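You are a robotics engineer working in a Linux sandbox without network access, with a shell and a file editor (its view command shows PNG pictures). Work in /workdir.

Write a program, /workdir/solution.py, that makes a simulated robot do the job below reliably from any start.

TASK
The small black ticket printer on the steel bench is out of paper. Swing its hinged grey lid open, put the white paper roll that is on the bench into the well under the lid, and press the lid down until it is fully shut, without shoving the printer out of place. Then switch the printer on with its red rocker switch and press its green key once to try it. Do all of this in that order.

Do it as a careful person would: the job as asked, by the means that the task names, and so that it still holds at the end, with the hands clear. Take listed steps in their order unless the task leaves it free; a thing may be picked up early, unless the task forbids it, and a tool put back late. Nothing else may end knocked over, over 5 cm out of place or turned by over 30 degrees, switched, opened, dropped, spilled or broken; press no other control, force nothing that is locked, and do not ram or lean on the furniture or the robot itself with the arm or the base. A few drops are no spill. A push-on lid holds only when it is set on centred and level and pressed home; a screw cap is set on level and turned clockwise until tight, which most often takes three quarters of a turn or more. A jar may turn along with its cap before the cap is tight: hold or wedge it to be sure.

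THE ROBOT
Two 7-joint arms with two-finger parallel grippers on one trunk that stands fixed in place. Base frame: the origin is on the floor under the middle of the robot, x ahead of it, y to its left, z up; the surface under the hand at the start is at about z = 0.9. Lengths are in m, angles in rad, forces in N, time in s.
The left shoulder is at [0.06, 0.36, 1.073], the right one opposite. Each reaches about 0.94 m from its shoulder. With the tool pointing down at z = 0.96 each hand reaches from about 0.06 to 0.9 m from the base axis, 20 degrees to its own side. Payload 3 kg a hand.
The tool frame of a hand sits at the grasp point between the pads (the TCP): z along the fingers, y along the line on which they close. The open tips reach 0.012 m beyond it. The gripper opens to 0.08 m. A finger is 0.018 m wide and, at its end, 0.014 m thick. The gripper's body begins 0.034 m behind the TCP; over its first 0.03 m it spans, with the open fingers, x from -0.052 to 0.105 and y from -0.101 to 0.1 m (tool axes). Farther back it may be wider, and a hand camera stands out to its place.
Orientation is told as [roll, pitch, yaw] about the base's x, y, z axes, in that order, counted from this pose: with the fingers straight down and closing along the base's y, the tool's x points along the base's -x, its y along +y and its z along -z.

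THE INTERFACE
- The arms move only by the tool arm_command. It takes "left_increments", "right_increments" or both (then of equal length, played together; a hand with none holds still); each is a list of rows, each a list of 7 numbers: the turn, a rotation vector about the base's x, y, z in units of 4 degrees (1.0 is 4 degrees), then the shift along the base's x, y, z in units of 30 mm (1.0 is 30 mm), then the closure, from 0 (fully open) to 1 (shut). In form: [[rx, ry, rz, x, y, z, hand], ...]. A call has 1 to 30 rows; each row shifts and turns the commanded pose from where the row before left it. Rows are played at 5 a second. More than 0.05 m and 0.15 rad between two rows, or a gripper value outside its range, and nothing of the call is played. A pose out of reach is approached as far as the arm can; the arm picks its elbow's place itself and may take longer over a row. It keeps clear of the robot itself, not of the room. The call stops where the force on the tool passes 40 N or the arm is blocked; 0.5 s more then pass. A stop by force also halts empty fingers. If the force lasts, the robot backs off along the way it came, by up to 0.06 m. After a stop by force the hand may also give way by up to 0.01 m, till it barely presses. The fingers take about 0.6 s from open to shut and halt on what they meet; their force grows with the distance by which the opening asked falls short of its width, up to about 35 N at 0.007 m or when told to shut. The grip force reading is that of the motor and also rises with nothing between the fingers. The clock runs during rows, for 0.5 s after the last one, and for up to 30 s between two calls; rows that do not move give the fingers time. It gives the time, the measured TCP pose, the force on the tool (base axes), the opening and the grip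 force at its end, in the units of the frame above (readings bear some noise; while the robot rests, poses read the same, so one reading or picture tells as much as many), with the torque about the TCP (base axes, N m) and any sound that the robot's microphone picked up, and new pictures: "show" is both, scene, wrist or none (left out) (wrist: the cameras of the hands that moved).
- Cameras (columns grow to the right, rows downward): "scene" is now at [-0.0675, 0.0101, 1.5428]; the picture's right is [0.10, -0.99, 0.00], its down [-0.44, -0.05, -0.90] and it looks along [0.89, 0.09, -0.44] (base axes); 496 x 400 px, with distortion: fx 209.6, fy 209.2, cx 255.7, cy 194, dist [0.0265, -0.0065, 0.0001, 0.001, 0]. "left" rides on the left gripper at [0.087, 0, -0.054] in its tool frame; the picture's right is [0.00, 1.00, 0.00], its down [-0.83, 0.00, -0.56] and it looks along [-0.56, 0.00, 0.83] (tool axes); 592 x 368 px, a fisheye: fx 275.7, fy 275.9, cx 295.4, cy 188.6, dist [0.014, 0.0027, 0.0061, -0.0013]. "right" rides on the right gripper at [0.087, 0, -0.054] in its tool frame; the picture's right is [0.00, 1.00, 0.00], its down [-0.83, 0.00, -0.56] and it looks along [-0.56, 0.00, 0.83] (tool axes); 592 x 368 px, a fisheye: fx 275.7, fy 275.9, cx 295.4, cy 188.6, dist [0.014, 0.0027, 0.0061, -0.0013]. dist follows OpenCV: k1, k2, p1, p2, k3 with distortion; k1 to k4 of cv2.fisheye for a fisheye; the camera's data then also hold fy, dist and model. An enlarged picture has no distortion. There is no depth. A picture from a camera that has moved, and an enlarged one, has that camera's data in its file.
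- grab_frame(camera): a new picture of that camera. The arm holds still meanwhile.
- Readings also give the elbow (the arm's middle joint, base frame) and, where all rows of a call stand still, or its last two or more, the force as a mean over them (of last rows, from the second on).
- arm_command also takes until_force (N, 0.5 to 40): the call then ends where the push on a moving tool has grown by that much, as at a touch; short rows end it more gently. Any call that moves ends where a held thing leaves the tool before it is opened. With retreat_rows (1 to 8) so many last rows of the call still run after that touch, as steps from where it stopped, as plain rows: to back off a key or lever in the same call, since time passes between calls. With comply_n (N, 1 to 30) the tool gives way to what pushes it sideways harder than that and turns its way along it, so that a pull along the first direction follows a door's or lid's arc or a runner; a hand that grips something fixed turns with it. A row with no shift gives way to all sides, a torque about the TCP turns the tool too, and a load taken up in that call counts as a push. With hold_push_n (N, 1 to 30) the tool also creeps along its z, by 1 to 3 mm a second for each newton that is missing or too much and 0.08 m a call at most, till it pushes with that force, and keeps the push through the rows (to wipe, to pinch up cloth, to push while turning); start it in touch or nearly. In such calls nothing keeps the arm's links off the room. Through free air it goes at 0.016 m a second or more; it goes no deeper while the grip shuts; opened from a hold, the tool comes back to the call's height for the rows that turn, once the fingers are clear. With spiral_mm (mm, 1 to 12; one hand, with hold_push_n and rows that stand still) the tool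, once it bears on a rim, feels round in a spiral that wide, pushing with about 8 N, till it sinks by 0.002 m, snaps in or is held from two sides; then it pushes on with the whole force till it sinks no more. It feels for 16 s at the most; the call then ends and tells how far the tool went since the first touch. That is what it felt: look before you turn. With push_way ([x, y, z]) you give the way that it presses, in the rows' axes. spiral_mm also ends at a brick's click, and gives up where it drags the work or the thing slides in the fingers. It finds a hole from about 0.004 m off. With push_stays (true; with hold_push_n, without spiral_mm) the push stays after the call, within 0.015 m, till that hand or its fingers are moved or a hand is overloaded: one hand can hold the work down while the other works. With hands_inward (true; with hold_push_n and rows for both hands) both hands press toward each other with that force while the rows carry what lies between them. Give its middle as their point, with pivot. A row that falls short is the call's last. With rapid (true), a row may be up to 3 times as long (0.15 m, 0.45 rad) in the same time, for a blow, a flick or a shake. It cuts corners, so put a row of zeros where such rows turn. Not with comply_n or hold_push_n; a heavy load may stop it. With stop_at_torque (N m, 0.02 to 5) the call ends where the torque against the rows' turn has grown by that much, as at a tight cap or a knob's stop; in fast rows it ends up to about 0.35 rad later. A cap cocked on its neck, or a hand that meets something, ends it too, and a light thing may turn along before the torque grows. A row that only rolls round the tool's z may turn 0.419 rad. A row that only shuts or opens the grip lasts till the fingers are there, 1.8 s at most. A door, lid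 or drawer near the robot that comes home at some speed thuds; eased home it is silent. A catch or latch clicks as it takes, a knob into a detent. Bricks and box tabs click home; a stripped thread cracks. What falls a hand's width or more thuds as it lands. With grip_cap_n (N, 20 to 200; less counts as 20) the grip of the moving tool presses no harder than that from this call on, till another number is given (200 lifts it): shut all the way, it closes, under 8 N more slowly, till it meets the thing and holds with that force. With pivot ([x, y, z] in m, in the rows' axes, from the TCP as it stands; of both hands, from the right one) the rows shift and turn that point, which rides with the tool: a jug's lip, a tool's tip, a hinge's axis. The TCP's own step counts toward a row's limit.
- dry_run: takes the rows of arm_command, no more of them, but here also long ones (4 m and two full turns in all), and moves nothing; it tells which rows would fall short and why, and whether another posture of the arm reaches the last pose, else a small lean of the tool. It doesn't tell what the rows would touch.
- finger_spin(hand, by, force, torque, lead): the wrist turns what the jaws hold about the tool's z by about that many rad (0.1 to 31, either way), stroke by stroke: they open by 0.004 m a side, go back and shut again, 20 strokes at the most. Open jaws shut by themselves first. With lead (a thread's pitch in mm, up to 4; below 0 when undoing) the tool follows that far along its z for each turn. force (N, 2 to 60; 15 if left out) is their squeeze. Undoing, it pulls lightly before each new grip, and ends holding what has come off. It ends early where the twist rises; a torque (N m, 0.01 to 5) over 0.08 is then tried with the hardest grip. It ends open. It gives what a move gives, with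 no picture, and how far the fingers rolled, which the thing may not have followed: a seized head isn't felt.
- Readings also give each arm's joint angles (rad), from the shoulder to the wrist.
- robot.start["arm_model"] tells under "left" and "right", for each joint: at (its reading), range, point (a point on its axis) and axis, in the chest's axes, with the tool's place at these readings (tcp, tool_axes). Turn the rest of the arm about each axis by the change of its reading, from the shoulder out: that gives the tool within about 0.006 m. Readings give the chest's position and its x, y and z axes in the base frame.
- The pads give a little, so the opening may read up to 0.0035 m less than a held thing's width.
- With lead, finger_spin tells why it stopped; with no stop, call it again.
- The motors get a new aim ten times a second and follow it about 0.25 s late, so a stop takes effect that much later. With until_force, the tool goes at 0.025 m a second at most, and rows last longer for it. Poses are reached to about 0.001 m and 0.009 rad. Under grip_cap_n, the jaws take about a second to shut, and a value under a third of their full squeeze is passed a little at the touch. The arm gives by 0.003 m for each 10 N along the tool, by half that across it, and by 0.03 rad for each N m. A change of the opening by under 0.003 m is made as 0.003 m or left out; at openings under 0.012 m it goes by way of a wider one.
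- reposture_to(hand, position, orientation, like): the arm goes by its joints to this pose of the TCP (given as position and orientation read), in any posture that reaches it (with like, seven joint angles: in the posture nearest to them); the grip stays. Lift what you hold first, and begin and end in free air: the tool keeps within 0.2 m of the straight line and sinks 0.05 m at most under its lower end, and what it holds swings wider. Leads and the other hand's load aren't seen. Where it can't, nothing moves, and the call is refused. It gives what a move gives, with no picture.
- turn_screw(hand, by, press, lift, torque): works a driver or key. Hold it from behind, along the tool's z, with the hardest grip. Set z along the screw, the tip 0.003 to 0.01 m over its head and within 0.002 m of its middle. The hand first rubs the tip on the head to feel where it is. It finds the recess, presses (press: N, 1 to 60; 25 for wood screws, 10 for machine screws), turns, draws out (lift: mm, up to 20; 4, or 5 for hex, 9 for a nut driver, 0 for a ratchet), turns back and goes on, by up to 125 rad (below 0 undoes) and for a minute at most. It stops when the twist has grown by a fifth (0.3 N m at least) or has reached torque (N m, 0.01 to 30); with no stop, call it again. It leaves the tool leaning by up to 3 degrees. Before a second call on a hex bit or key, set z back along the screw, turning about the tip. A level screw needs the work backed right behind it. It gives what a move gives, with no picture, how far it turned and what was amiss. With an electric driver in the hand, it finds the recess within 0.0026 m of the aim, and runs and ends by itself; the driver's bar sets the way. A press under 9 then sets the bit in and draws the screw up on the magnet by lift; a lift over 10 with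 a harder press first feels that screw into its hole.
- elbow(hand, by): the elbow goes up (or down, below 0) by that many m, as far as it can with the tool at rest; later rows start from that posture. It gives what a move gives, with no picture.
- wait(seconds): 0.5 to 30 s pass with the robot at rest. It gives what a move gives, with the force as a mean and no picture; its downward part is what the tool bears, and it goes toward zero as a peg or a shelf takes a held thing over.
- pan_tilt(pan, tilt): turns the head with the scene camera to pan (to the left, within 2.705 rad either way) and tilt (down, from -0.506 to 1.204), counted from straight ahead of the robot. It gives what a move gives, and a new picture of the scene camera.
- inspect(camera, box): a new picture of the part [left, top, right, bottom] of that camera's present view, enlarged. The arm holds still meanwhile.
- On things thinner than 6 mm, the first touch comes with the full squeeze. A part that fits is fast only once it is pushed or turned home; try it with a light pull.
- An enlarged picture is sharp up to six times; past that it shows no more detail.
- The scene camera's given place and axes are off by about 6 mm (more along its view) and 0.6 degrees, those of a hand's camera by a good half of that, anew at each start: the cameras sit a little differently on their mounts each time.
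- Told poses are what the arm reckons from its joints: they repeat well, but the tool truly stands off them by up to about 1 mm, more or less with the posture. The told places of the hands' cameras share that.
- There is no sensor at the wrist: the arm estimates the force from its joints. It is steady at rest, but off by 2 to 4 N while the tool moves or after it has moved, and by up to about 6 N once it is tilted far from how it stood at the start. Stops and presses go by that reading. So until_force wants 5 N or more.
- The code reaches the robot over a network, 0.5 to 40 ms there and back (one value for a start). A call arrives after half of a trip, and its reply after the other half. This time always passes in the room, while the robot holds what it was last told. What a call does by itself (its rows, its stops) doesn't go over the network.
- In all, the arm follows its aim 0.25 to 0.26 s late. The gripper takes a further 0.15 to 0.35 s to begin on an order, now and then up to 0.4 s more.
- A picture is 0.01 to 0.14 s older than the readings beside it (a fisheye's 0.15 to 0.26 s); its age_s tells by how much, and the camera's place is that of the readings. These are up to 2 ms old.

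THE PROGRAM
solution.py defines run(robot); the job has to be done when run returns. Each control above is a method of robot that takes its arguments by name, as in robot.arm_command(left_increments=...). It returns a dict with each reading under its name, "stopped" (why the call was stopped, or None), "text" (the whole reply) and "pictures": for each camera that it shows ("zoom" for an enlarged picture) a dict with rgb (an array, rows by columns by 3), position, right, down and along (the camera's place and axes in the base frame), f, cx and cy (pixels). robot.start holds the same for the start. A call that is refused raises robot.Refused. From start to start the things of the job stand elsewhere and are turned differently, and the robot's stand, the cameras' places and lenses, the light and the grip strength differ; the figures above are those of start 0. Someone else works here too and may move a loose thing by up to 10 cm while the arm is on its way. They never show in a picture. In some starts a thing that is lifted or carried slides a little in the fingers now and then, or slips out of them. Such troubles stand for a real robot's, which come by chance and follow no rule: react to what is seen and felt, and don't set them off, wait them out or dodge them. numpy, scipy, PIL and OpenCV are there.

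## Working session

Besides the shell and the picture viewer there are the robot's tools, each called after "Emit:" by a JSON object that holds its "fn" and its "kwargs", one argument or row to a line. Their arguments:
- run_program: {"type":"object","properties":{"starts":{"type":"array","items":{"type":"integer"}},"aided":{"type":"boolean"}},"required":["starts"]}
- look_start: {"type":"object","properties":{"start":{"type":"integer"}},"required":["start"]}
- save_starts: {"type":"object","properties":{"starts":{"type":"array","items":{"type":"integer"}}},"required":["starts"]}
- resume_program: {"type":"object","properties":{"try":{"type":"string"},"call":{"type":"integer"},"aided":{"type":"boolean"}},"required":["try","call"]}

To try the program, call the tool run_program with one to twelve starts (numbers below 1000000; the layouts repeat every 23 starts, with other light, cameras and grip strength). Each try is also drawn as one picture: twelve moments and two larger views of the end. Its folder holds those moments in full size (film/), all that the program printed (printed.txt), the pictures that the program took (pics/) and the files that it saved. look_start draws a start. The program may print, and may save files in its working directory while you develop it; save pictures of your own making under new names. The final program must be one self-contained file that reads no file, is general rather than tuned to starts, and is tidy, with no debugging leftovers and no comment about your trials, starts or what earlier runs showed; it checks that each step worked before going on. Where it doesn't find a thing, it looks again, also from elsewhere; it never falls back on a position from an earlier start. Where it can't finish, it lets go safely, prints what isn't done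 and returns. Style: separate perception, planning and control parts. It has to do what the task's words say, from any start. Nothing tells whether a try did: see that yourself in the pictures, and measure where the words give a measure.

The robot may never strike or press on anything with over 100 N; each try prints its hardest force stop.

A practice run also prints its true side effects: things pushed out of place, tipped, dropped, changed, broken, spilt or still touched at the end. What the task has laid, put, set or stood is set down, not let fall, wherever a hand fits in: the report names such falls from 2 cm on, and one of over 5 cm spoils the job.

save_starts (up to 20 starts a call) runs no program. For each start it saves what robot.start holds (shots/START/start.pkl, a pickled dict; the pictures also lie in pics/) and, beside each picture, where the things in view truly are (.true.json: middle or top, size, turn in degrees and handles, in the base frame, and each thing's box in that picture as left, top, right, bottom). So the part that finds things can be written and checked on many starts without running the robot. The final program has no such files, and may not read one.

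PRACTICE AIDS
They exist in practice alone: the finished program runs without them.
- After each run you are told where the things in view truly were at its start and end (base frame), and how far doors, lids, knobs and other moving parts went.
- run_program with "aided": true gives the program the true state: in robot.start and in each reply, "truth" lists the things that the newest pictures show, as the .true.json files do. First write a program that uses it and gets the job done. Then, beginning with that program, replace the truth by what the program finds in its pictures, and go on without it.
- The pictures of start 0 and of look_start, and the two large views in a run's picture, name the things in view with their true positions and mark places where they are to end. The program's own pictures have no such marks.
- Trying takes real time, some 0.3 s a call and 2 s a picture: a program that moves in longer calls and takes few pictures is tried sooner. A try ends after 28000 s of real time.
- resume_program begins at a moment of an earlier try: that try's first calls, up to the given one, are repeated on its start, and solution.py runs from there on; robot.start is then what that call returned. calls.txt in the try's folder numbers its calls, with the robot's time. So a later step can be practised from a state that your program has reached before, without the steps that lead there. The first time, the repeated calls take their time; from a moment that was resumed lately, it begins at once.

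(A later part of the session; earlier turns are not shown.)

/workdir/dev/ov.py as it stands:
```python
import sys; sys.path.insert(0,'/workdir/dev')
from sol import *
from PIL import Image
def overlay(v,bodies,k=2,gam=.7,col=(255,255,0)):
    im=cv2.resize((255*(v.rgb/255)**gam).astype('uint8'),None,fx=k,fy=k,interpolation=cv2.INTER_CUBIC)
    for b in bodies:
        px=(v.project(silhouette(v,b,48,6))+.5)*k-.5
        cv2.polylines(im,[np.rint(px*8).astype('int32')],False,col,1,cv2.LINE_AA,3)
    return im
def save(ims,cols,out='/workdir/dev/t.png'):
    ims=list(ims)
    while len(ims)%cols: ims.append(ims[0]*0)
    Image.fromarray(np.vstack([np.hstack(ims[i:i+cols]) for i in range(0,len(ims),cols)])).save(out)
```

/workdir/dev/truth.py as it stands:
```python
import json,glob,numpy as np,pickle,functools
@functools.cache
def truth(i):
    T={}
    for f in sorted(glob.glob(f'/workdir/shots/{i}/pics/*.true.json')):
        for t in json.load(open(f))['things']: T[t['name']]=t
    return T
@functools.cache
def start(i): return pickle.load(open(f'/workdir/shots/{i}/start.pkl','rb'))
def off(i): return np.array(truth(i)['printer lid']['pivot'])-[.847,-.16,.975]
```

```bash
cd /workdir; ls; ls src dev runs; wc -l src/*; cat src/a_head.py
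```

```text
dev
pics
runs
shots
solution.py
src
start0
dev:
base.py
build.sh
cam.py
exp_old.py
fing.py
ov.py
pr.sh
s1.png
s2.png
sheet.py
sol.py
t.png
t_map.py
t_mask.py
t_plan.py
t_printer.py
t_roll.py
tile.py
truth.py
worlds.pkl

runs:
003_start0
004_start0
005_start0
006_start0
007_start0
008_start0
009_start0
010_start0

src:
a_head.py
b_see.py
c_roll.py
d_plan.py
  124 src/a_head.py
  184 src/b_see.py
  156 src/c_roll.py
  258 src/d_plan.py
  722 total
"""Load the paper roll into the ticket printer, switch the printer on and print one ticket.

Lengths are in m, angles in rad. The jaws are always kept level, so a pose of a hand is the
five numbers (x, y, z, pitch, yaw); at a negative pitch the fingers point away from the hand's
camera and the camera comes down.
"""

import copy
import itertools
from dataclasses import dataclass, replace

import cv2
import numpy as np
from scipy import ndimage, optimize
from scipy.spatial.transform import Rotation

# ======================================================================================
# Geometry and dimensions
# ======================================================================================

DEG = np.pi / 180
UP = np.array([0.0, 0.0, 1.0])
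TOOL_DOWN = np.diag([-1.0, 1.0, -1.0])


def unit(vectors):
    return vectors / np.maximum(np.linalg.norm(vectors, axis=-1, keepdims=True), 1e-9)


def wrap(angle, period=2 * np.pi):
    return (angle + period / 2) % period - period / 2


def about_y(angle):
    return Rotation.from_rotvec(np.multiply.outer(angle, [0.0, 1.0, 0.0])).as_matrix()


def about_z(angle):
    return Rotation.from_rotvec(np.multiply.outer(angle, UP)).as_matrix()


def tool_axes(poses):
    """The tool's axes, as columns, for one pose or a row of poses."""
    return about_z(poses[..., 4]) @ about_y(poses[..., 3]) @ TOOL_DOWN


def lattice(*values):
    """Every combination of the given values, one to a row."""
    return np.stack(np.meshgrid(*values, indexing="ij"), -1).reshape(-1, len(values))


BENCH_Z = 0.9
ROLL_RADIUS = 0.027
ROLL_LENGTH = 0.06

# The printer's frame lies on the bench under its middle: x from the keys to the hinge, z up.
PRINTER_BODY = lattice((-0.098, 0.100), (-0.06, 0.06), (0.0, 0.074))
WELL_FLOOR = np.array([0.038, 0.0, 0.011])
WELL_HALF_WIDTH = 0.052
HINGE = np.array([0.100, 0.0, 0.075])
ROCKER = lattice((-0.073, -0.053), (0.0275, 0.0425), (0.070, 0.077))
KEY = lattice((-0.072, -0.054), (-0.0415, -0.0185), (0.070, 0.0775))
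DISPLAY = lattice((-0.096, -0.092), (-0.028, 0.028), (0.048, 0.060))
TICKET = lattice((-0.14, -0.105), (-0.026, 0.026), (0.001,))

# The lid's frame lies on the hinge and turns with the lid.
LID = lattice((-0.118, -0.001), (-0.0585, 0.0585), (0.0005, 0.0065))
TAB = lattice((-0.127, -0.111), (-0.022, 0.022), (0.005, 0.021))
TAB_WIDTH = 0.044
LID_FULLY_OPEN = 100 * DEG

# The gripper, in its tool frame.
JAWS_OPEN = 0.08
PAD_SEAM = np.array([[0.009, 0.0094, 0.012], [0.009, 0.0094, -0.0039], [-0.009, 0.0094, -0.0039]])
FINGERTIP = lattice((-0.009, 0.009), (0.0, 0.014), (-0.006, 0.011))
FINGER_ROOT = lattice((-0.011, 0.011), (0.004, 0.026), (-0.026,))


def on_finger(points, opening, side):
    """Points given from a finger's pad outward, in the tool frame."""
    return (points + [0.0, opening / 2, 0.0]) * [1.0, side, 1.0]


@dataclass(frozen=True)
class Printer:
    x: float
    y: float
    yaw: float
    lid: float = 0.0

    def at(self, points):
        """From the printer's frame to the base frame."""
        return np.asarray(points) @ about_z(self.yaw).T + [self.x, self.y, BENCH_Z]

    def local(self, points):
        return (points - [self.x, self.y, BENCH_Z]) @ about_z(self.yaw)

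    def on_lid(self, points, angle):
        """From the frame of the lid, opened by an angle, to the base frame."""
        return self.at(HINGE + np.asarray(points) @ about_y(angle).T)


@dataclass(frozen=True)
class Roll:
    x: float
    y: float
    heading: float = 0.0
    lying: bool = False
    floor: float = BENCH_Z

    @property
    def centre(self):
        return np.array([self.x, self.y, self.floor + (ROLL_RADIUS if self.lying else ROLL_LENGTH / 2)])

    def rims(self, count=24):
        """Points round both ends."""
        turn = np.linspace(0, 2 * np.pi, count, endpoint=False)
        ring = ROLL_RADIUS * np.stack([np.cos(turn), np.sin(turn), 0 * turn], -1)
        points = np.vstack([ring - UP * ROLL_LENGTH / 2, ring + UP * ROLL_LENGTH / 2])
        if self.lying:
            points = points @ (about_z(self.heading) @ about_y(np.pi / 2)).T
        return points + self.centre
```

```bash
cd /workdir; cat src/b_see.py
```

```text
# ======================================================================================
# Perception
# ======================================================================================

FISHEYE_LIMIT = 62 * DEG
PALM_LIMIT = 31 * DEG
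EDGE_STEP = {"dark": 30.0, "white": 20.0, "red": 20.0, "green": 15.0, "teal": 6.0}


class View:
    """A picture with its camera. `mount` corrects the camera's told place and axes."""

    def __init__(self, picture, mount=np.zeros(6)):
        told = np.array([picture["right"], picture["down"], picture["along"]], float)
        self.position = np.asarray(picture["position"]) + mount[:3] @ told
        self.axes = Rotation.from_rotvec(mount[3:]).as_matrix() @ told
        self.fisheye = picture.get("model") == "fisheye"
        self.focal = np.array([picture["f"], picture.get("fy", picture["f"])])
        self.middle = np.array([picture["cx"], picture["cy"]])
        self.dist = np.asarray(picture.get("dist", np.zeros(5)), float)
        self.rgb = cv2.GaussianBlur(picture["rgb"].astype(np.float32), (0, 0), 0.8)
        red, green, blue = np.moveaxis(self.rgb, -1, 0)
        self.channels = {
            "dark": -self.rgb.mean(-1),
            "white": self.rgb.min(-1),
            "red": red - np.maximum(green, blue),
            "green": green - np.maximum(red, blue),
            "teal": (green + blue) / 2 - red,
        }
        self.clear = np.ones(red.shape, np.uint8)
        if self.fisheye:
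            rows, columns = np.indices(red.shape)
            across, down = np.moveaxis((np.dstack([columns, rows]) - self.middle) / self.focal, -1, 0)
            self.clear[(np.hypot(across, down) > FISHEYE_LIMIT) | (down > PALM_LIMIT)] = 0

    def project(self, points):
        x, y, z = np.moveaxis((points - self.position) @ self.axes.T, -1, 0)
        k = self.dist
        if self.fisheye:
            radius = np.maximum(np.hypot(x, y), 1e-9)
            angle = np.minimum(np.arctan2(radius, z), 1.5)
            scale = angle * np.polyval([k[3], k[2], k[1], k[0], 1.0], angle**2) / radius
            flat = np.stack([x * scale, y * scale], -1)
        else:
            x, y = (np.clip(v / np.maximum(z, 1e-6), -1.8, 1.8) for v in (x, y))
            square = x * x + y * y
            scale = np.polyval([k[4], k[1], k[0], 1.0], square)
            flat = np.stack([x * scale + 2 * k[2] * x * y + k[3] * (square + 2 * x * x),
                             y * scale + 2 * k[3] * x * y + k[2] * (square + 2 * y * y)], -1)
        return flat * self.focal + self.middle

    def on_level(self, pixels, height):
        """Where the rays through some pixels meet a level plane."""
        lens = np.array([[self.focal[0], 0, self.middle[0]], [0, self.focal[1], self.middle[1]], [0, 0, 1]])
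        straighten = cv2.fisheye.undistortPoints if self.fisheye else cv2.undistortPoints
        flat = straighten(np.reshape(pixels, (-1, 1, 2)).astype(float), lens, self.dist).reshape(-1, 2)
        rays = np.column_stack([flat, np.ones(len(flat))]) @ self.axes
        return self.position + rays * (height - self.position[2]) / np.minimum(rays[:, 2:], -1e-3)

    def cover(self, points, grow=0):
        """The mask of the pixels that a convex body takes up."""
        mask = np.zeros_like(self.clear)
        hull = cv2.convexHull(np.rint(self.project(points)).astype(np.int32))
        cv2.fillConvexPoly(mask, hull, 1)
        return cv2.dilate(mask, np.ones((2 * grow + 1,) * 2, np.uint8)) > 0

    def ignore_fingers(self, point, axes, opening):
        for side in (-1, 1):
            finger = on_finger(np.vstack([FINGERTIP, FINGER_ROOT]), opening, side)
            self.clear[self.cover(point + finger @ axes.T, grow=3)] = 0


def sample(image, pixels, order=1):
    return ndimage.map_coordinates(image, [pixels[..., 1], pixels[..., 0]], order=order)


def subdivide(corners, steps):
    share = np.linspace(0, 1, steps, endpoint=False)[:, None]
    points = corners[..., :-1, None, :] * (1 - share) + corners[..., 1:, None, :] * share
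    return np.concatenate([points.reshape(*corners.shape[:-2], -1, 3), corners[..., -1:, :]], -2)


def silhouette(view, bodies, sides=24, steps=2):
    """The closed outline, clockwise in the picture, of convex bodies given by their corners."""
    turn = np.linspace(0, 2 * np.pi, sides + 1)
    outermost = np.argmax(view.project(bodies) @ np.array([np.cos(turn), np.sin(turn)]), -2)
    return subdivide(np.take_along_axis(bodies, outermost[..., None], -2), steps)


def edge_support(view, channel, outline, gap=0.0, soft=1.0):
    """How well an outline parts high values inside from low ones outside (-1 to 1), and
    the share of it that is in sight. The picture is probed `gap` metres to either side."""
    pixels = view.project(outline)
    middles = (pixels[..., 1:, :] + pixels[..., :-1, :]) / 2
    chords = np.diff(pixels, axis=-2)
    lengths = np.linalg.norm(chords, axis=-1)
    distance = np.linalg.norm(outline[..., 1:, :] - view.position, axis=-1, keepdims=True)
    inward = unit(chords[..., ::-1] * [-1, 1]) * np.maximum(gap * view.focal[0] / distance, 1.2)
    image = view.channels[channel]
    step = sample(image, middles + inward) - sample(image, middles - inward)
    seen = lengths * sample(view.clear, middles + inward, 0) * sample(view.clear, middles - inward, 0)
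    total = np.maximum(lengths.sum(-1), 1e-9)
    return (seen * np.tanh(step / (soft * EDGE_STEP[channel]))).sum(-1) / total, seen.sum(-1) / total


def climb(score, start, scale, gaps):
    """Maximise score(values, gap), from coarse gaps to fine; `scale` is the first step."""
    values = np.array(start, float)
    for level, gap in enumerate(gaps):
        step = np.asarray(scale) / 2**level
        simplex = np.vstack([np.zeros(len(values)), np.eye(len(values))])
        found = optimize.minimize(lambda change: -score(values + change * step, gap), simplex[0], method="Nelder-Mead",
                                  options={"initial_simplex": simplex, "xatol": 0.05, "fatol": 1.0, "maxfev": 150})
        values = values + found.x * step
    return values


def calibrate_mount(picture, point, axes, opening):
    """Correct a hand camera's told place by where it sees the seams of its own finger pads."""
    view = View(picture)
    view.clear[:] = 1
    seams = np.array([point + on_finger(subdivide(PAD_SEAM, 10)[1:-1], opening, side)[::side] @ axes.T for side in (-1, 1)])
    local = (seams - view.position) @ view.axes.T

    def score(shifts, twist, gap):
        moved = (local - shifts[..., None, None, :]) @ about_z(twist).T
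        return edge_support(view, "dark", view.position + moved @ view.axes, gap, soft=4.0)[0].mean(-1)

    shifts = lattice(np.linspace(-0.01, 0.01, 17), np.linspace(-0.01, 0.01, 17), np.linspace(-0.015, 0.015, 13))
    first = shifts[np.argmax(score(shifts, 0.0, 0.001))]
    *shift, twist = climb(lambda v, gap: score(v[:3], v[3], gap), [*first, 0.0], [0.001] * 3 + [0.01], (0.0007, 0.0))
    if score(np.array(shift), twist, 0.0007) < 0.25:
        return np.zeros(6)
    return np.array([*shift, 0.0, 0.0, twist])


def printer_support(views, printer, gap, soft=1.0):
    parts = (("red", printer.at(ROCKER), 3), ("green", printer.at(KEY), 3), ("teal", printer.on_lid(LID, printer.lid), 10))
    return np.mean([edge_support(view, channel, silhouette(view, body, steps=steps), gap, soft)[0]
                    for view in views for channel, body, steps in parts])


def refine_printer(views, printer):
    def score(values, gap):
        return printer_support(views, Printer(*values, printer.lid), gap, soft=4.0)

    start = [printer.x, printer.y, printer.yaw]
    return Printer(*climb(score, start, [0.004, 0.004, 2 * DEG], (0.005, 0.002, 0.0)), printer.lid)


def colour_spots(view, channel, height):
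    """Where the patches of a colour would be if they lay at a height."""
    mask = (view.channels[channel] > EDGE_STEP[channel]) & (view.clear > 0)
    _, _, stats, middles = cv2.connectedComponentsWithStats(mask.astype(np.uint8))
    middles = middles[1:][stats[1:, cv2.CC_STAT_AREA] >= 6]
    return view.on_level(middles, height) if len(middles) else []


def lid_angle(views, printer):
    angles = np.arange(0, LID_FULLY_OPEN + DEG, DEG)
    lids = np.array([printer.on_lid(LID, angle) for angle in angles])
    scores = sum(edge_support(view, "teal", silhouette(view, lids, steps=10), 0.002, soft=2.0)[0] for view in views)
    return angles[np.argmax(scores)]


def find_printer(views):
    """The printer, found by its red rocker and green key side by side, or None."""
    rocker, key = ROCKER.mean(0), KEY.mean(0)
    guesses = []
    for view in views:
        spots = (colour_spots(view, channel, BENCH_Z + rocker[2]) for channel in ("red", "green"))
        for red, green in itertools.product(*spots):
            if abs(np.linalg.norm(red - green) - np.linalg.norm(rocker - key)) < 0.012:
                yaw = np.arctan2(*(red - green)[1::-1]) - np.pi / 2
                x, y, _ = (red + green) / 2 - about_z(yaw) @ (rocker + key) / 2
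                guess = Printer(x, y, wrap(yaw))
                guesses.append(replace(guess, lid=lid_angle(views, guess)))
    if not guesses:
        return None
    printer = refine_printer(views, max(guesses, key=lambda guess: printer_support(views, guess, 0.006)))
    printer = replace(printer, lid=lid_angle(views, printer))
    return printer if max(printer_support([view], printer, 0.003) for view in views) > 0.45 else None
```

```bash
cd /workdir; cat src/c_roll.py
```

```text
def roll_support(view, rims, gap, soft, sides=24):
    return edge_support(view, "white", silhouette(view, rims, sides), gap, soft)


def paper_likeness(view, roll):
    """1 where the roll's place shows plain, untinted white; less for print or colour."""
    inner = roll.centre + 0.75 * (roll.rims() - roll.centre)
    colours = view.rgb[view.cover(inner) & (view.clear > 0)]
    if len(colours) < 8:
        return 0.0
    red, _, blue = np.median(colours, 0)
    white = colours.min(1)
    plain = np.mean(white > 0.45 * np.percentile(white, 90))
    return np.clip((blue / max(red, 1.0) - 0.65) / 0.15, 0, 1) * np.clip((plain - 0.5) / 0.3, 0, 1)


def core_contrast(view, roll):
    """1 where the end that faces the camera shows the roll's dark core, 0 where none shows."""
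    end = min(np.split(roll.rims(), 2), key=lambda rim: np.linalg.norm(rim.mean(0) - view.position))
    middle = end.mean(0)
    core, paper = (view.project(middle + share * (end - middle)) for share in (0.08, 0.6))
    if not sample(view.clear, core, 0).all():
        return 0.0
    core, paper = (sample(view.channels["white"], pixels) for pixels in (core, paper))
    return np.clip((1 - core.mean() / max(np.percentile(paper, 15), 1.0)) / 0.25, 0, 1)


def roll_score(views, roll):
    """How surely the roll is there (about 1 where it is), by the two views that show it best."""
    scores = []
    for view in views:
        support, seen = roll_support(view, roll.rims(), 0.002, 1.5)
        scores.append(support / max(seen, 0.7) * paper_likeness(view, roll) * (1 + 0.25 * core_contrast(view, roll)))
    best = sorted(scores)[-2:]
    return 0.7 * best[-1] + 0.3 * best[0]


def refine_roll(views, roll):
    def score(values, gap):
        rims = Roll(*values, lying=roll.lying, floor=roll.floor).rims()
        return sum(roll_support(view, rims, gap, 3.0)[0] for view in views)

    free = 3 if roll.lying else 2
    values = climb(score, [roll.x, roll.y, roll.heading][:free], [0.005, 0.005, 15 * DEG][:free], (0.004, 0.002, 0.0))
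    return Roll(*values, lying=roll.lying, floor=roll.floor)


def roll_candidates(views, places, floor):
    """Standing and lying rolls fitted at the most promising of some places (x, y)."""
    shifts = np.column_stack([places, np.zeros(len(places))])
    light = sum(sample(view.channels["white"], view.project(shifts + UP * (floor + 0.035)))
                > np.percentile(view.channels["white"], 40) for view in views)
    shifts = shifts[light >= min(2, len(views))]
    if not len(shifts):
        return
    shapes = [Roll(0, 0, floor=floor)] + [Roll(0, 0, heading, True, floor) for heading in np.arange(6) * 30 * DEG]
    scores = np.array([sum(roll_support(view, shape.rims(12) + shifts[:, None], 0.005, 2.0, 12)[0] for view in views)
                       for shape in shapes])
    for _ in range(4):
        near = np.linalg.norm(shifts - shifts[np.argmax(scores.max(0))], axis=1) < 0.03
        for kinds in (slice(0, 1), slice(1, None)):
            local = np.where(near, scores[kinds], -np.inf)
            kind, place = np.unravel_index(np.argmax(local), local.shape)
            yield refine_roll(views, replace(shapes[kinds][kind], x=shifts[place, 0], y=shifts[place, 1]))
        scores[:, near] = -len(views)


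def find_roll(views, places, floor=BENCH_Z, least=0.6):
    rated = [(roll_score(views, roll), roll) for roll in roll_candidates(views, places, floor)]
    score, roll = max(rated, key=lambda pair: pair[0], default=(0.0, None))
    return roll if score >= least else None


def find_roll_in_well(view, printer):
    corners = lattice((-1, 1), (-1, 1), (0,)) * (WELL_HALF_WIDTH - 0.002)
    inside = copy.copy(view)
    inside.clear = view.clear * view.cover(printer.at(corners + [WELL_FLOOR[0], 0.0, HINGE[2]]))
    steps = np.linspace(-0.025, 0.025, 11)
    places = printer.at(WELL_FLOOR + lattice(steps, steps, (0,)))[:, :2]
    return find_roll([inside], places, BENCH_Z + WELL_FLOOR[2], least=0.45)


def lit_share(view, corners):
    """The share of a patch that is far lighter than the printer's black casing is."""
    patch = view.rgb[view.cover(corners) & (view.clear > 0)]
    return np.mean(patch[:, 1] > 2 * np.percentile(patch[:, 1], 10) + 50) if len(patch) else 0.0


def bare_bench(view):
    """The mask of the pixels that have the bench's colour, or are darker."""
    pixels = view.project(lattice(np.arange(0.35, 0.9, 0.02), np.arange(-0.3, 0.3, 0.02), (BENCH_Z,)))
    pixels = pixels[sample(view.clear, pixels, 0) > 0]
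    smooth = cv2.GaussianBlur(view.rgb, (0, 0), 1.0) + 6
    ratio = smooth / [np.median(sample(smooth[..., colour], pixels)) for colour in range(3)]
    things = (ratio.mean(-1) > 1.55) | (ratio[..., 0] / ratio[..., 2] > 1.3)
    disc = cv2.getStructuringElement(cv2.MORPH_ELLIPSE, (11, 11))
    return cv2.morphologyEx(things.astype(np.uint8), cv2.MORPH_CLOSE, disc) == 0


CELL = 0.01
GRID = (np.arange(0.3, 1.15, CELL), np.arange(-0.7, 0.7, CELL), BENCH_Z + np.arange(0.005, 0.3, CELL))
CLUTTER_HEIGHT = 0.15
OVERHANG = 0.08


@dataclass(frozen=True)
class Bench:
    back: float
    right: float
    left: float
    clutter: np.ndarray


def bench_edges(views, masks, printer):
    """The x of the bench's back edge and the y of its two ends."""
    xs, ys, _ = GRID
    pixels = [view.project(lattice(xs, ys, (BENCH_Z,))) for view in views]
    seen = np.array([sample(view.clear, at, 0) for view, at in zip(views, pixels)])
    bare = seen * np.array([sample(mask, at, 0) for mask, at in zip(masks, pixels)])
    bare = (bare.sum(0) > np.maximum(0.6 * seen.sum(0), 1)).reshape(len(xs), len(ys))
    regions, _ = ndimage.label(ndimage.binary_opening(bare, np.ones((3, 3))))
    bare = regions == 1 + np.argmax(np.bincount(regions.ravel())[1:])
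    along = ys[bare.sum(0) * CELL > 0.12]
    return max(xs[bare.sum(1) * CELL > 0.15][-1], printer.x + 0.1) + CELL, along[0], along[-1]


def map_bench(views, printer, roll):
    """Carve away the space through which a view shows bare bench. What stays is clutter, kept
    as the signed distance from it."""
    masks = [bare_bench(view) for view in views]
    back, right, left = bench_edges(views, masks, printer)
    points = lattice(*GRID)
    over_bench = (points[:, 0] < back) & (points[:, 1] > right + 0.02) & (points[:, 2] < BENCH_Z + CLUTTER_HEIGHT)
    points = points[over_bench]
    tests, free = np.zeros(len(points)), np.zeros(len(points), bool)
    known = [printer.at(PRINTER_BODY), printer.on_lid(LID, printer.lid)] + ([roll.rims()] if roll else [])
    for view, mask in zip(views, masks):
        for body in known:
            mask |= view.cover(body, grow=5)
        rays = points - view.position
        behind = view.position + rays * (BENCH_Z - view.position[2]) / np.minimum(rays[:, 2:], -1e-3)
        pixels = view.project(points)
        tested = (sample(view.clear, pixels, 0) > 0) & (behind[:, 0] < back - 0.04) & (behind[:, 1] > right + 0.015)
        tests += tested
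        free |= tested & sample(mask, pixels, 0)
    taken = np.zeros(len(over_bench), bool)
    taken[over_bench] = (tests >= 2) & ~free
    taken = taken.reshape([len(axis) for axis in GRID])
    footprints = ndimage.binary_opening(taken[..., :3].any(-1), np.ones((3, 3)))
    taken &= (ndimage.distance_transform_edt(~footprints) * CELL < OVERHANG)[..., None] & footprints.any()
    if not taken.any():
        return Bench(back, right, left, np.ones(taken.shape))
    distance = np.where(taken, 0.5 - ndimage.distance_transform_edt(taken), ndimage.distance_transform_edt(~taken) - 0.5)
    return Bench(back, right, left, distance * CELL)
```

```bash
cd /workdir; cat src/d_plan.py; cat dev/t_plan.py; cat dev/build.sh; cat dev/t_map.py
```

```text
# ======================================================================================
# Planning
# ======================================================================================

SIDE = {"left": 1, "right": -1}
UPPER_ARM, FOREARM, FOREARM_SKEW = 0.3266, 0.3928, 12.1 * DEG
WRIST_LENGTH, WRIST_OFFSET = 0.207, 0.088
EASY_STRETCH, FULL_STRETCH = 0.69, 0.711
WALL_FIXTURES = 0.075
STAND_OFF = 0.05
END_GRIP_OFFSET = 0.02

GRIPPER_BODY = np.vstack([
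    lattice((-0.024, 0.024), np.linspace(-0.1, 0.1, 9), (-0.036,)),
    lattice((-0.032, 0.032), np.linspace(-0.1, 0.1, 5), (-0.085,)),
    lattice((-0.052,), (-0.02, 0.02), (-0.036, -0.07)),
    lattice((0.07, 0.101), (-0.022, 0.022), (-0.047, -0.09)),
])


def shoulder(hand):
    return np.array([0.06, 0.36 * SIDE[hand], 1.073])


def home(hand):
    return np.array([0.45, 0.34 * SIDE[hand], 1.28, 0.0, 0.0])


def across(vectors, axes):
    """The direction of the part of each vector that is square to its axis."""
    return unit(vectors - (vectors * axes).sum(-1, keepdims=True) * axes)


def shifted(poses, shift=(0.0, 0.0, 0.0), back=0.0):
    """Poses moved by a shift and drawn back along the fingers."""
    points = poses[..., :3] + shift - back * tool_axes(poses)[..., 2]
    return np.concatenate([points, poses[..., 3:]], -1)


def holding_at(point, offset, pitch, yaw):
    """The pose that brings a point of the tool frame to a point of the base frame."""
    return np.array([*(point - tool_axes(np.array([0, 0, 0, pitch, yaw])) @ offset), pitch, yaw])


def stretch(hand, poses):
    """The least distance from shoulder to wrist at which the arm takes these poses."""
    fingers = tool_axes(poses)[..., 2]
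    line = poses[..., :3] - WRIST_LENGTH * fingers - shoulder(hand)
    along = (line * fingers).sum(-1)
    return np.hypot(along, np.linalg.norm(line - along[..., None] * fingers, axis=-1) - WRIST_OFFSET)


def least_tilt(hand, pose_at, pitch, limit=EASY_STRETCH):
    """Tilt the fingers forward from a pitch till pose_at(pitch) is in reach."""
    while pitch > -55 * DEG and stretch(hand, pose_at(pitch)) > limit:
        pitch -= DEG
    return pitch


def arm_shape(hand, poses):
    """With the elbow up: the wrist, the forearm's direction, and the wrist's roll, bend and twist."""
    axes = tool_axes(poses)
    fingers = axes[..., 2]
    flange = poses[..., :3] - WRIST_LENGTH * fingers
    forearm = unit(flange - shoulder(hand) - 0.2 * UP)
    for _ in range(3):
        outward = across(forearm, fingers)
        wrist = flange - WRIST_OFFSET * outward
        line = wrist - shoulder(hand)
        length = np.linalg.norm(line, axis=-1, keepdims=True)
        along = (UPPER_ARM**2 - FOREARM**2 + length**2) / (2 * length)
        elbow = along * unit(line) + np.sqrt(np.maximum(UPPER_ARM**2 - along**2, 0)) * across(UP, unit(line))
        bone = unit(line - elbow)
        forearm = np.cos(FOREARM_SKEW) * bone - np.sin(FOREARM_SKEW) * across(-line, bone) * np.sign(along)
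    roll = np.arccos(np.clip((across(fingers, forearm) * across(-line, forearm)).sum(-1), -1, 1))
    bend = np.arccos(np.clip((fingers * forearm).sum(-1), -1, 1))
    twist = np.arctan2((outward * axes[..., 1]).sum(-1), (outward * -axes[..., 0]).sum(-1))
    turned = poses[..., 4] - np.arctan2(line[..., 1], line[..., 0])
    return wrist, forearm, roll, bend, turned + wrap(-twist - turned)


def box_distance(points, corners):
    excess = np.maximum(corners.min(0) - points, points - corners.max(0))
    return np.linalg.norm(np.maximum(excess, 0), axis=-1) + np.minimum(excess.max(-1), 0)


def shortfall(value, wanted, span=None):
    """0 down to the wanted value, then rising; 1 at a span below it."""
    return np.maximum((wanted - value) / (span or wanted), 0) ** 2


@dataclass(frozen=True)
class Room:
    """What the arms have to keep clear of. Risks are 0 when well clear and 1 at a touch."""

    bench: Bench
    printer: Printer
    loose_roll: Roll = None

    def printer_distance(self, points):
        local = self.printer.local(points)
        well = np.maximum(np.abs(local[..., :2] - WELL_FLOOR[:2]).max(-1) - WELL_HALF_WIDTH, WELL_FLOOR[2] - local[..., 2])
        body = np.maximum(box_distance(local, PRINTER_BODY), -well)
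        keys = box_distance(local, np.vstack([KEY, ROCKER])) - 0.003
        lid = box_distance((local - HINGE) @ about_y(self.printer.lid), np.vstack([LID, TAB]) * [1, 1, 0.7])
        return np.minimum.reduce([body, keys, lid])

    def risk_of_spheres(self, points, radii):
        cells = (points - [axis[0] for axis in GRID]) / CELL
        clutter = ndimage.map_coordinates(self.bench.clutter, np.moveaxis(cells, -1, 0), order=1, cval=1.0)
        gaps = [(clutter, 0.035), (self.printer_distance(points), 0.02),
                (self.bench.back + 0.005 - points[..., 0], 0.02), (points[..., 2] - BENCH_Z, 0.01)]
        if self.loose_roll:
            gaps.append((np.linalg.norm(points - self.loose_roll.centre, axis=-1) - 0.04, 0.02))
        return sum(shortfall((gap - radii).min(-1), margin) for gap, margin in gaps)

    def risk(self, hand, poses, opening=JAWS_OPEN, load=None):
        """The risk of a collision or of an awkward arm at each pose. `load` is a held roll's middle."""
        axes = tool_axes(poses)
        fingers = [on_finger(np.vstack([FINGERTIP, FINGER_ROOT]), opening, side) for side in (-1, 1)]
        tool = np.vstack([GRIPPER_BODY, *fingers, np.outer([-0.13, -0.18, -0.23], UP)] + ([] if load is None else [load]))
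        radii = np.zeros(len(tool))
        radii[-3 - (load is not None):] = [0.05] * 3 + ([] if load is None else [0.033])
        points = poses[:, None, :3] + np.einsum("nij,pj->npi", axes, tool)
        wrist, forearm, roll, bend, twist = arm_shape(hand, poses)
        arm = wrist[:, None] - np.linspace(0, 0.3, 6)[:, None] * forearm[:, None]
        risk = self.risk_of_spheres(np.concatenate([points, arm], 1), np.concatenate([radii, [0.062], [0.05] * 5]))
        risk += 0.25 * shortfall(self.bench.back - points[:, :len(GRIPPER_BODY), 0].max(1), WALL_FIXTURES, 0.05)
        reach = stretch(hand, poses)
        risk += 0.1 * shortfall(-reach, -0.66, 0.05) + 4 * shortfall(-reach, 0.005 - FULL_STRETCH, 0.01) + shortfall(reach, 0.3, 0.05)
        risk += shortfall(-roll, -100 * DEG, 40 * DEG) + shortfall(bend, 25 * DEG, 20 * DEG) + shortfall(-bend, -160 * DEG, 30 * DEG)
        return risk + shortfall(-np.abs(twist * SIDE[hand] + 45 * DEG), -145 * DEG, 15 * DEG)


def sample_path(poses, step, turn_step):
    """Poses along straight legs between the given ones, without the first."""
    legs = []
    for start, end in zip(poses, poses[1:]):
        change = end - start
        count = np.ceil(max(np.linalg.norm(change[:3]) / step, np.linalg.norm(change[3:]) / turn_step, 1e-6))
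        legs.append(start + np.outer(np.arange(1, count + 1) / count, change))
    return np.vstack(legs)


def plan_transit(room, hand, start, goal, opening=JAWS_OPEN, load=None):
    """The poses to pass through: straight, or over two points that are raised and drawn in."""
    def via(pose, height, inward):
        toward = unit((shoulder(hand) - pose[:3]) * [1, 1, 0])
        return shifted(pose, inward * toward + UP * max(BENCH_Z + height - pose[2], 0))

    def cost(route):
        poses = sample_path([start, *route], 0.02, 0.12)
        return room.risk(hand, poses, opening, load).sum() + 0.02 * len(poses)

    routes = [[goal]]
    for height, first, second in itertools.product((0.0, 0.11, 0.16, 0.22, 0.3), (0.0, 0.1), (0.0, 0.1)):
        out, back = via(start, height, first), via(goal, height, second)
        routes += [[out, back, goal], [out, np.concatenate([out[:3], back[3:]]), back, goal]]
    return min(routes, key=cost)


@dataclass(frozen=True)
class Grasp:
    """A way to take the roll. `use` says what it is good for: "load" it into the well, "lay" it
    down ready for that, or only "shift" it to a better place."""

    hand: str
    pose: np.ndarray
    offset: np.ndarray
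    width: float
    opening: float
    use: str

    def approach(self):
        """The pose to look from, the one to start the last stretch from, and the grasp itself."""
        steep = abs(self.pose[3]) < 20 * DEG
        return np.array([shifted(self.pose, UP * (0.03 if steep else 0.07), STAND_OFF + 0.01),
                         shifted(self.pose, back=STAND_OFF), self.pose])


def grasp_family(roll, main_hand, hand):
    """Kinds of grasp: (pitch, yaws, TCP's rise over the roll's middle, how far it stays short, width, use, cost)."""
    if not roll.lying:
        yaws = np.arange(0, 360, 6) * DEG
        depths = ((0.003, 0.0), (0.008, 0.2), (0.013, 1.2), (0.016, 1.5), (0.019, 2.0), (0.023, 3.0))
        for (pitch, rise, cost), (short, penalty) in itertools.product(((-41, 0.015, 0.0), (-47, 0.02, 0.15), (57, 0.016, 0.3)), depths):
            yield pitch * DEG, yaws, rise, short, 2 * ROLL_RADIUS, "lay" if penalty < 1 else "shift", cost + penalty
        for pitch in (-8, -25, 25):
            yield pitch * DEG, yaws, 0.022, 0.0, 2 * ROLL_RADIUS, "shift", 1.2
        return
    ends = roll.heading + np.array([90, 270]) * DEG
    for pitch in np.array([-8, -20, -32, -42, 10, 25, 40, 52]) * DEG:
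        use, cost = ("load", 0.0) if hand == main_hand else ("lay", 1.2)
        tilt = abs(pitch + 8 * DEG) / 2
        yield pitch, ends, END_GRIP_OFFSET * np.cos(pitch), END_GRIP_OFFSET * abs(np.sin(pitch)), ROLL_LENGTH, use, cost + tilt
        for short in (0.0, 0.025):
            yield pitch, ends + 90 * DEG, 0.007, short, 2 * ROLL_RADIUS, "lay", 1.4 + tilt + 20 * short


def plan_grasps(room, roll, main_hand, count=8):
    """The best grasps of the roll as (cost, grasp), best first."""
    found = []
    for hand in SIDE:
        for pitch, yaws, rise, short, width, use, cost in grasp_family(roll, main_hand, hand):
            yaws = wrap(yaws + SIDE[hand] * 60 * DEG) - SIDE[hand] * 60 * DEG
            ahead = -np.sign(pitch) * np.column_stack([np.cos(yaws), np.sin(yaws), 0 * yaws])
            poses = np.column_stack([roll.centre + rise * UP - short * ahead, np.full(len(yaws), pitch), yaws])
            poses = poses[stretch(hand, poses) <= FULL_STRETCH]
            if not len(poses):
                continue
            for opening, narrow in ((JAWS_OPEN, 0.0), (width + 0.012, 0.15)):
                risk = room.risk(hand, poses, opening) + 0.5 * room.risk(hand, shifted(poses, back=STAND_OFF), opening)
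                costs = cost + narrow + 3 * risk + 0.1 * np.abs(poses[:, 4]) + 0.1 * (hand != main_hand)
                pose = poses[np.argmin(costs)]
                offset = (roll.centre - pose[:3]) @ tool_axes(pose)
                found.append((costs.min(), Grasp(hand, pose, offset, width, opening, use)))
    return sorted(found, key=lambda pair: pair[0])[:count]


def plan_shift(room, grasp, roll):
    """Where to put the roll down, as it is, a little nearer to the open part of the bench."""
    turn = np.arange(0, 360, 15) * DEG
    goals = roll.centre[:2] + 0.1 * np.column_stack([np.cos(turn), np.sin(turn)])
    if roll.floor > BENCH_Z:
        goals = ready_places(room)
    shifts = np.column_stack([goals - roll.centre[:2], np.full(len(goals), BENCH_Z - roll.floor)])
    poses = grasp.pose + np.pad(shifts, ((0, 0), (0, 2)))
    cost = np.linalg.norm(goals - room.printer.at([-0.2, 0.12, 0.0])[:2], axis=1)
    for share in (0.5, 1.0):
        cost += room.risk(grasp.hand, grasp.pose + share * (poses - grasp.pose) + [0, 0, 0.015, 0, 0], grasp.opening, grasp.offset)
    best = np.argmin(cost)
    return poses[best], Roll(*goals[best], roll.heading, roll.lying)


def ready_places(room):
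    return lattice(np.arange(0.42, 0.66, 0.02), np.arange(max(room.bench.right + 0.15, -0.3), min(room.bench.left - 0.15, 0.3), 0.02))


def plan_lay(room, grasp, roll, main_hand):
    """Where and how to lay the roll down with its axis along the printer's hinge."""
    pitch, yaw = grasp.pose[3], room.printer.yaw
    if not roll.lying:
        pitch -= np.sign(pitch) * 90 * DEG
    if grasp.width == ROLL_LENGTH:
        pitch = -8 * DEG
    else:
        yaw += SIDE[grasp.hand] * np.sign(pitch) * 90 * DEG
    places = ready_places(room)
    centres = np.column_stack([places, np.full(len(places), BENCH_Z + ROLL_RADIUS)])
    poses = np.array([holding_at(centre, grasp.offset, pitch, yaw) for centre in centres])
    retakes = np.array([holding_at(centre, END_GRIP_OFFSET * UP, -8 * DEG, room.printer.yaw) for centre in centres])
    cost = room.risk(grasp.hand, poses) + room.risk(main_hand, retakes)
    cost += room.risk_of_spheres(centres[:, None] + 0.05 * UP, 0.06)
    cost += 0.3 * np.linalg.norm(centres - room.printer.at([-0.2, 0.12, 0.0]), axis=1) + 0.1 * np.linalg.norm(centres - roll.centre, axis=1)
    best = np.argmin(cost)
    return poses[best], Roll(*places[best], room.printer.yaw + 90 * DEG, True)


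import sys,time,pickle; sys.path.insert(0,'/workdir/dev')
from truth import *; from sol import *
np.set_printoptions(suppress=True,linewidth=220,precision=3)
W=pickle.load(open('/workdir/dev/worlds.pkl','rb'))
def P(p): return '(%.3f %.3f %.3f|%.0f %.0f)'%(*p[:3],p[3]/DEG,p[4]/DEG)
if __name__=='__main__':
  for i in (map(int,sys.argv[1:]) if sys.argv[1:] else range(43)):
    p,r,b=W[i]; room=Room(b,p); t=time.time()
    G=plan_grasps(room,r,'right')
    for c,g in G[:1 if len(sys.argv)==1 else 6]:
        pose,r2=plan_shift(room,g,r) if g.use=='shift' else plan_lay(room,g,r,'right')
        w,f,ro,be,tw=arm_shape(g.hand,np.array([g.pose,pose]))
        print(i,'%.2f'%c,g.hand[0],g.use,P(g.pose),'short %.0f'%(1e3*np.linalg.norm((g.pose[:3]-r.centre)[:2])),g.opening,'s %.3f'%stretch(g.hand,g.pose),'->',P(pose),'risk',room.risk(g.hand,np.array([g.pose,pose])),'roll',(ro/DEG).round(),'bend',(be/DEG).round(),'tw',(tw/DEG).round(),round(time.time()-t,1))
cd /workdir; cat src/[a-y]_*.py > dev/sol.py
import sys,time; sys.path.insert(0,'/workdir/dev')
from t_printer import *
from ov import save
import pickle,os
def world(i):
    V,M=views(i); V=list(V.values()); p=find_printer(V); r=find_roll(V,lattice(np.arange(.25,.965+off(i)[0],.008),np.arange(-.45,.55,.008)))
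    return p,r,map_bench(V,p,r)
if __name__=='__main__':
    ims=[];W={}
    for i in range(43):
        t=time.time(); p,r,b=W[i]=world(i); o=off(i)
        print(i,round(b.back-o[0],3),round(b.right-o[1],3),round(b.left-o[1],3),round(time.time()-t,1))
        h=((b.clutter<0)*(GRID[2]-.9)).max(2)[::-1,::-1][:,:110]
        im=cv2.applyColorMap((h/.15*255).astype('uint8'),cv2.COLORMAP_JET)[...,::-1]*(h>0)[...,None]; im=cv2.resize(im.astype('uint8'),None,fx=2.4,fy=2.4,interpolation=cv2.INTER_NEAREST)
        P=lambda x,y:(int((.695-y-o[1])*240),int((1.145-x-o[0])*240))
        cv2.circle(im,P(.575,.25),int(.06*240),(255,255,255),1); cv2.line(im,P(.555,.19),P(.535,.15),(255,255,255),1); cv2.rectangle(im,P(.92,.165),P(.985,.3),(255,255,255),1)
        cv2.putText(im,str(i),(2,12),0,.4,(255,255,255)); im[-1]=80; im[:,-1]=80; ims.append(im)
    pickle.dump(W,open('/workdir/dev/worlds.pkl','wb')); save(ims,7)
```

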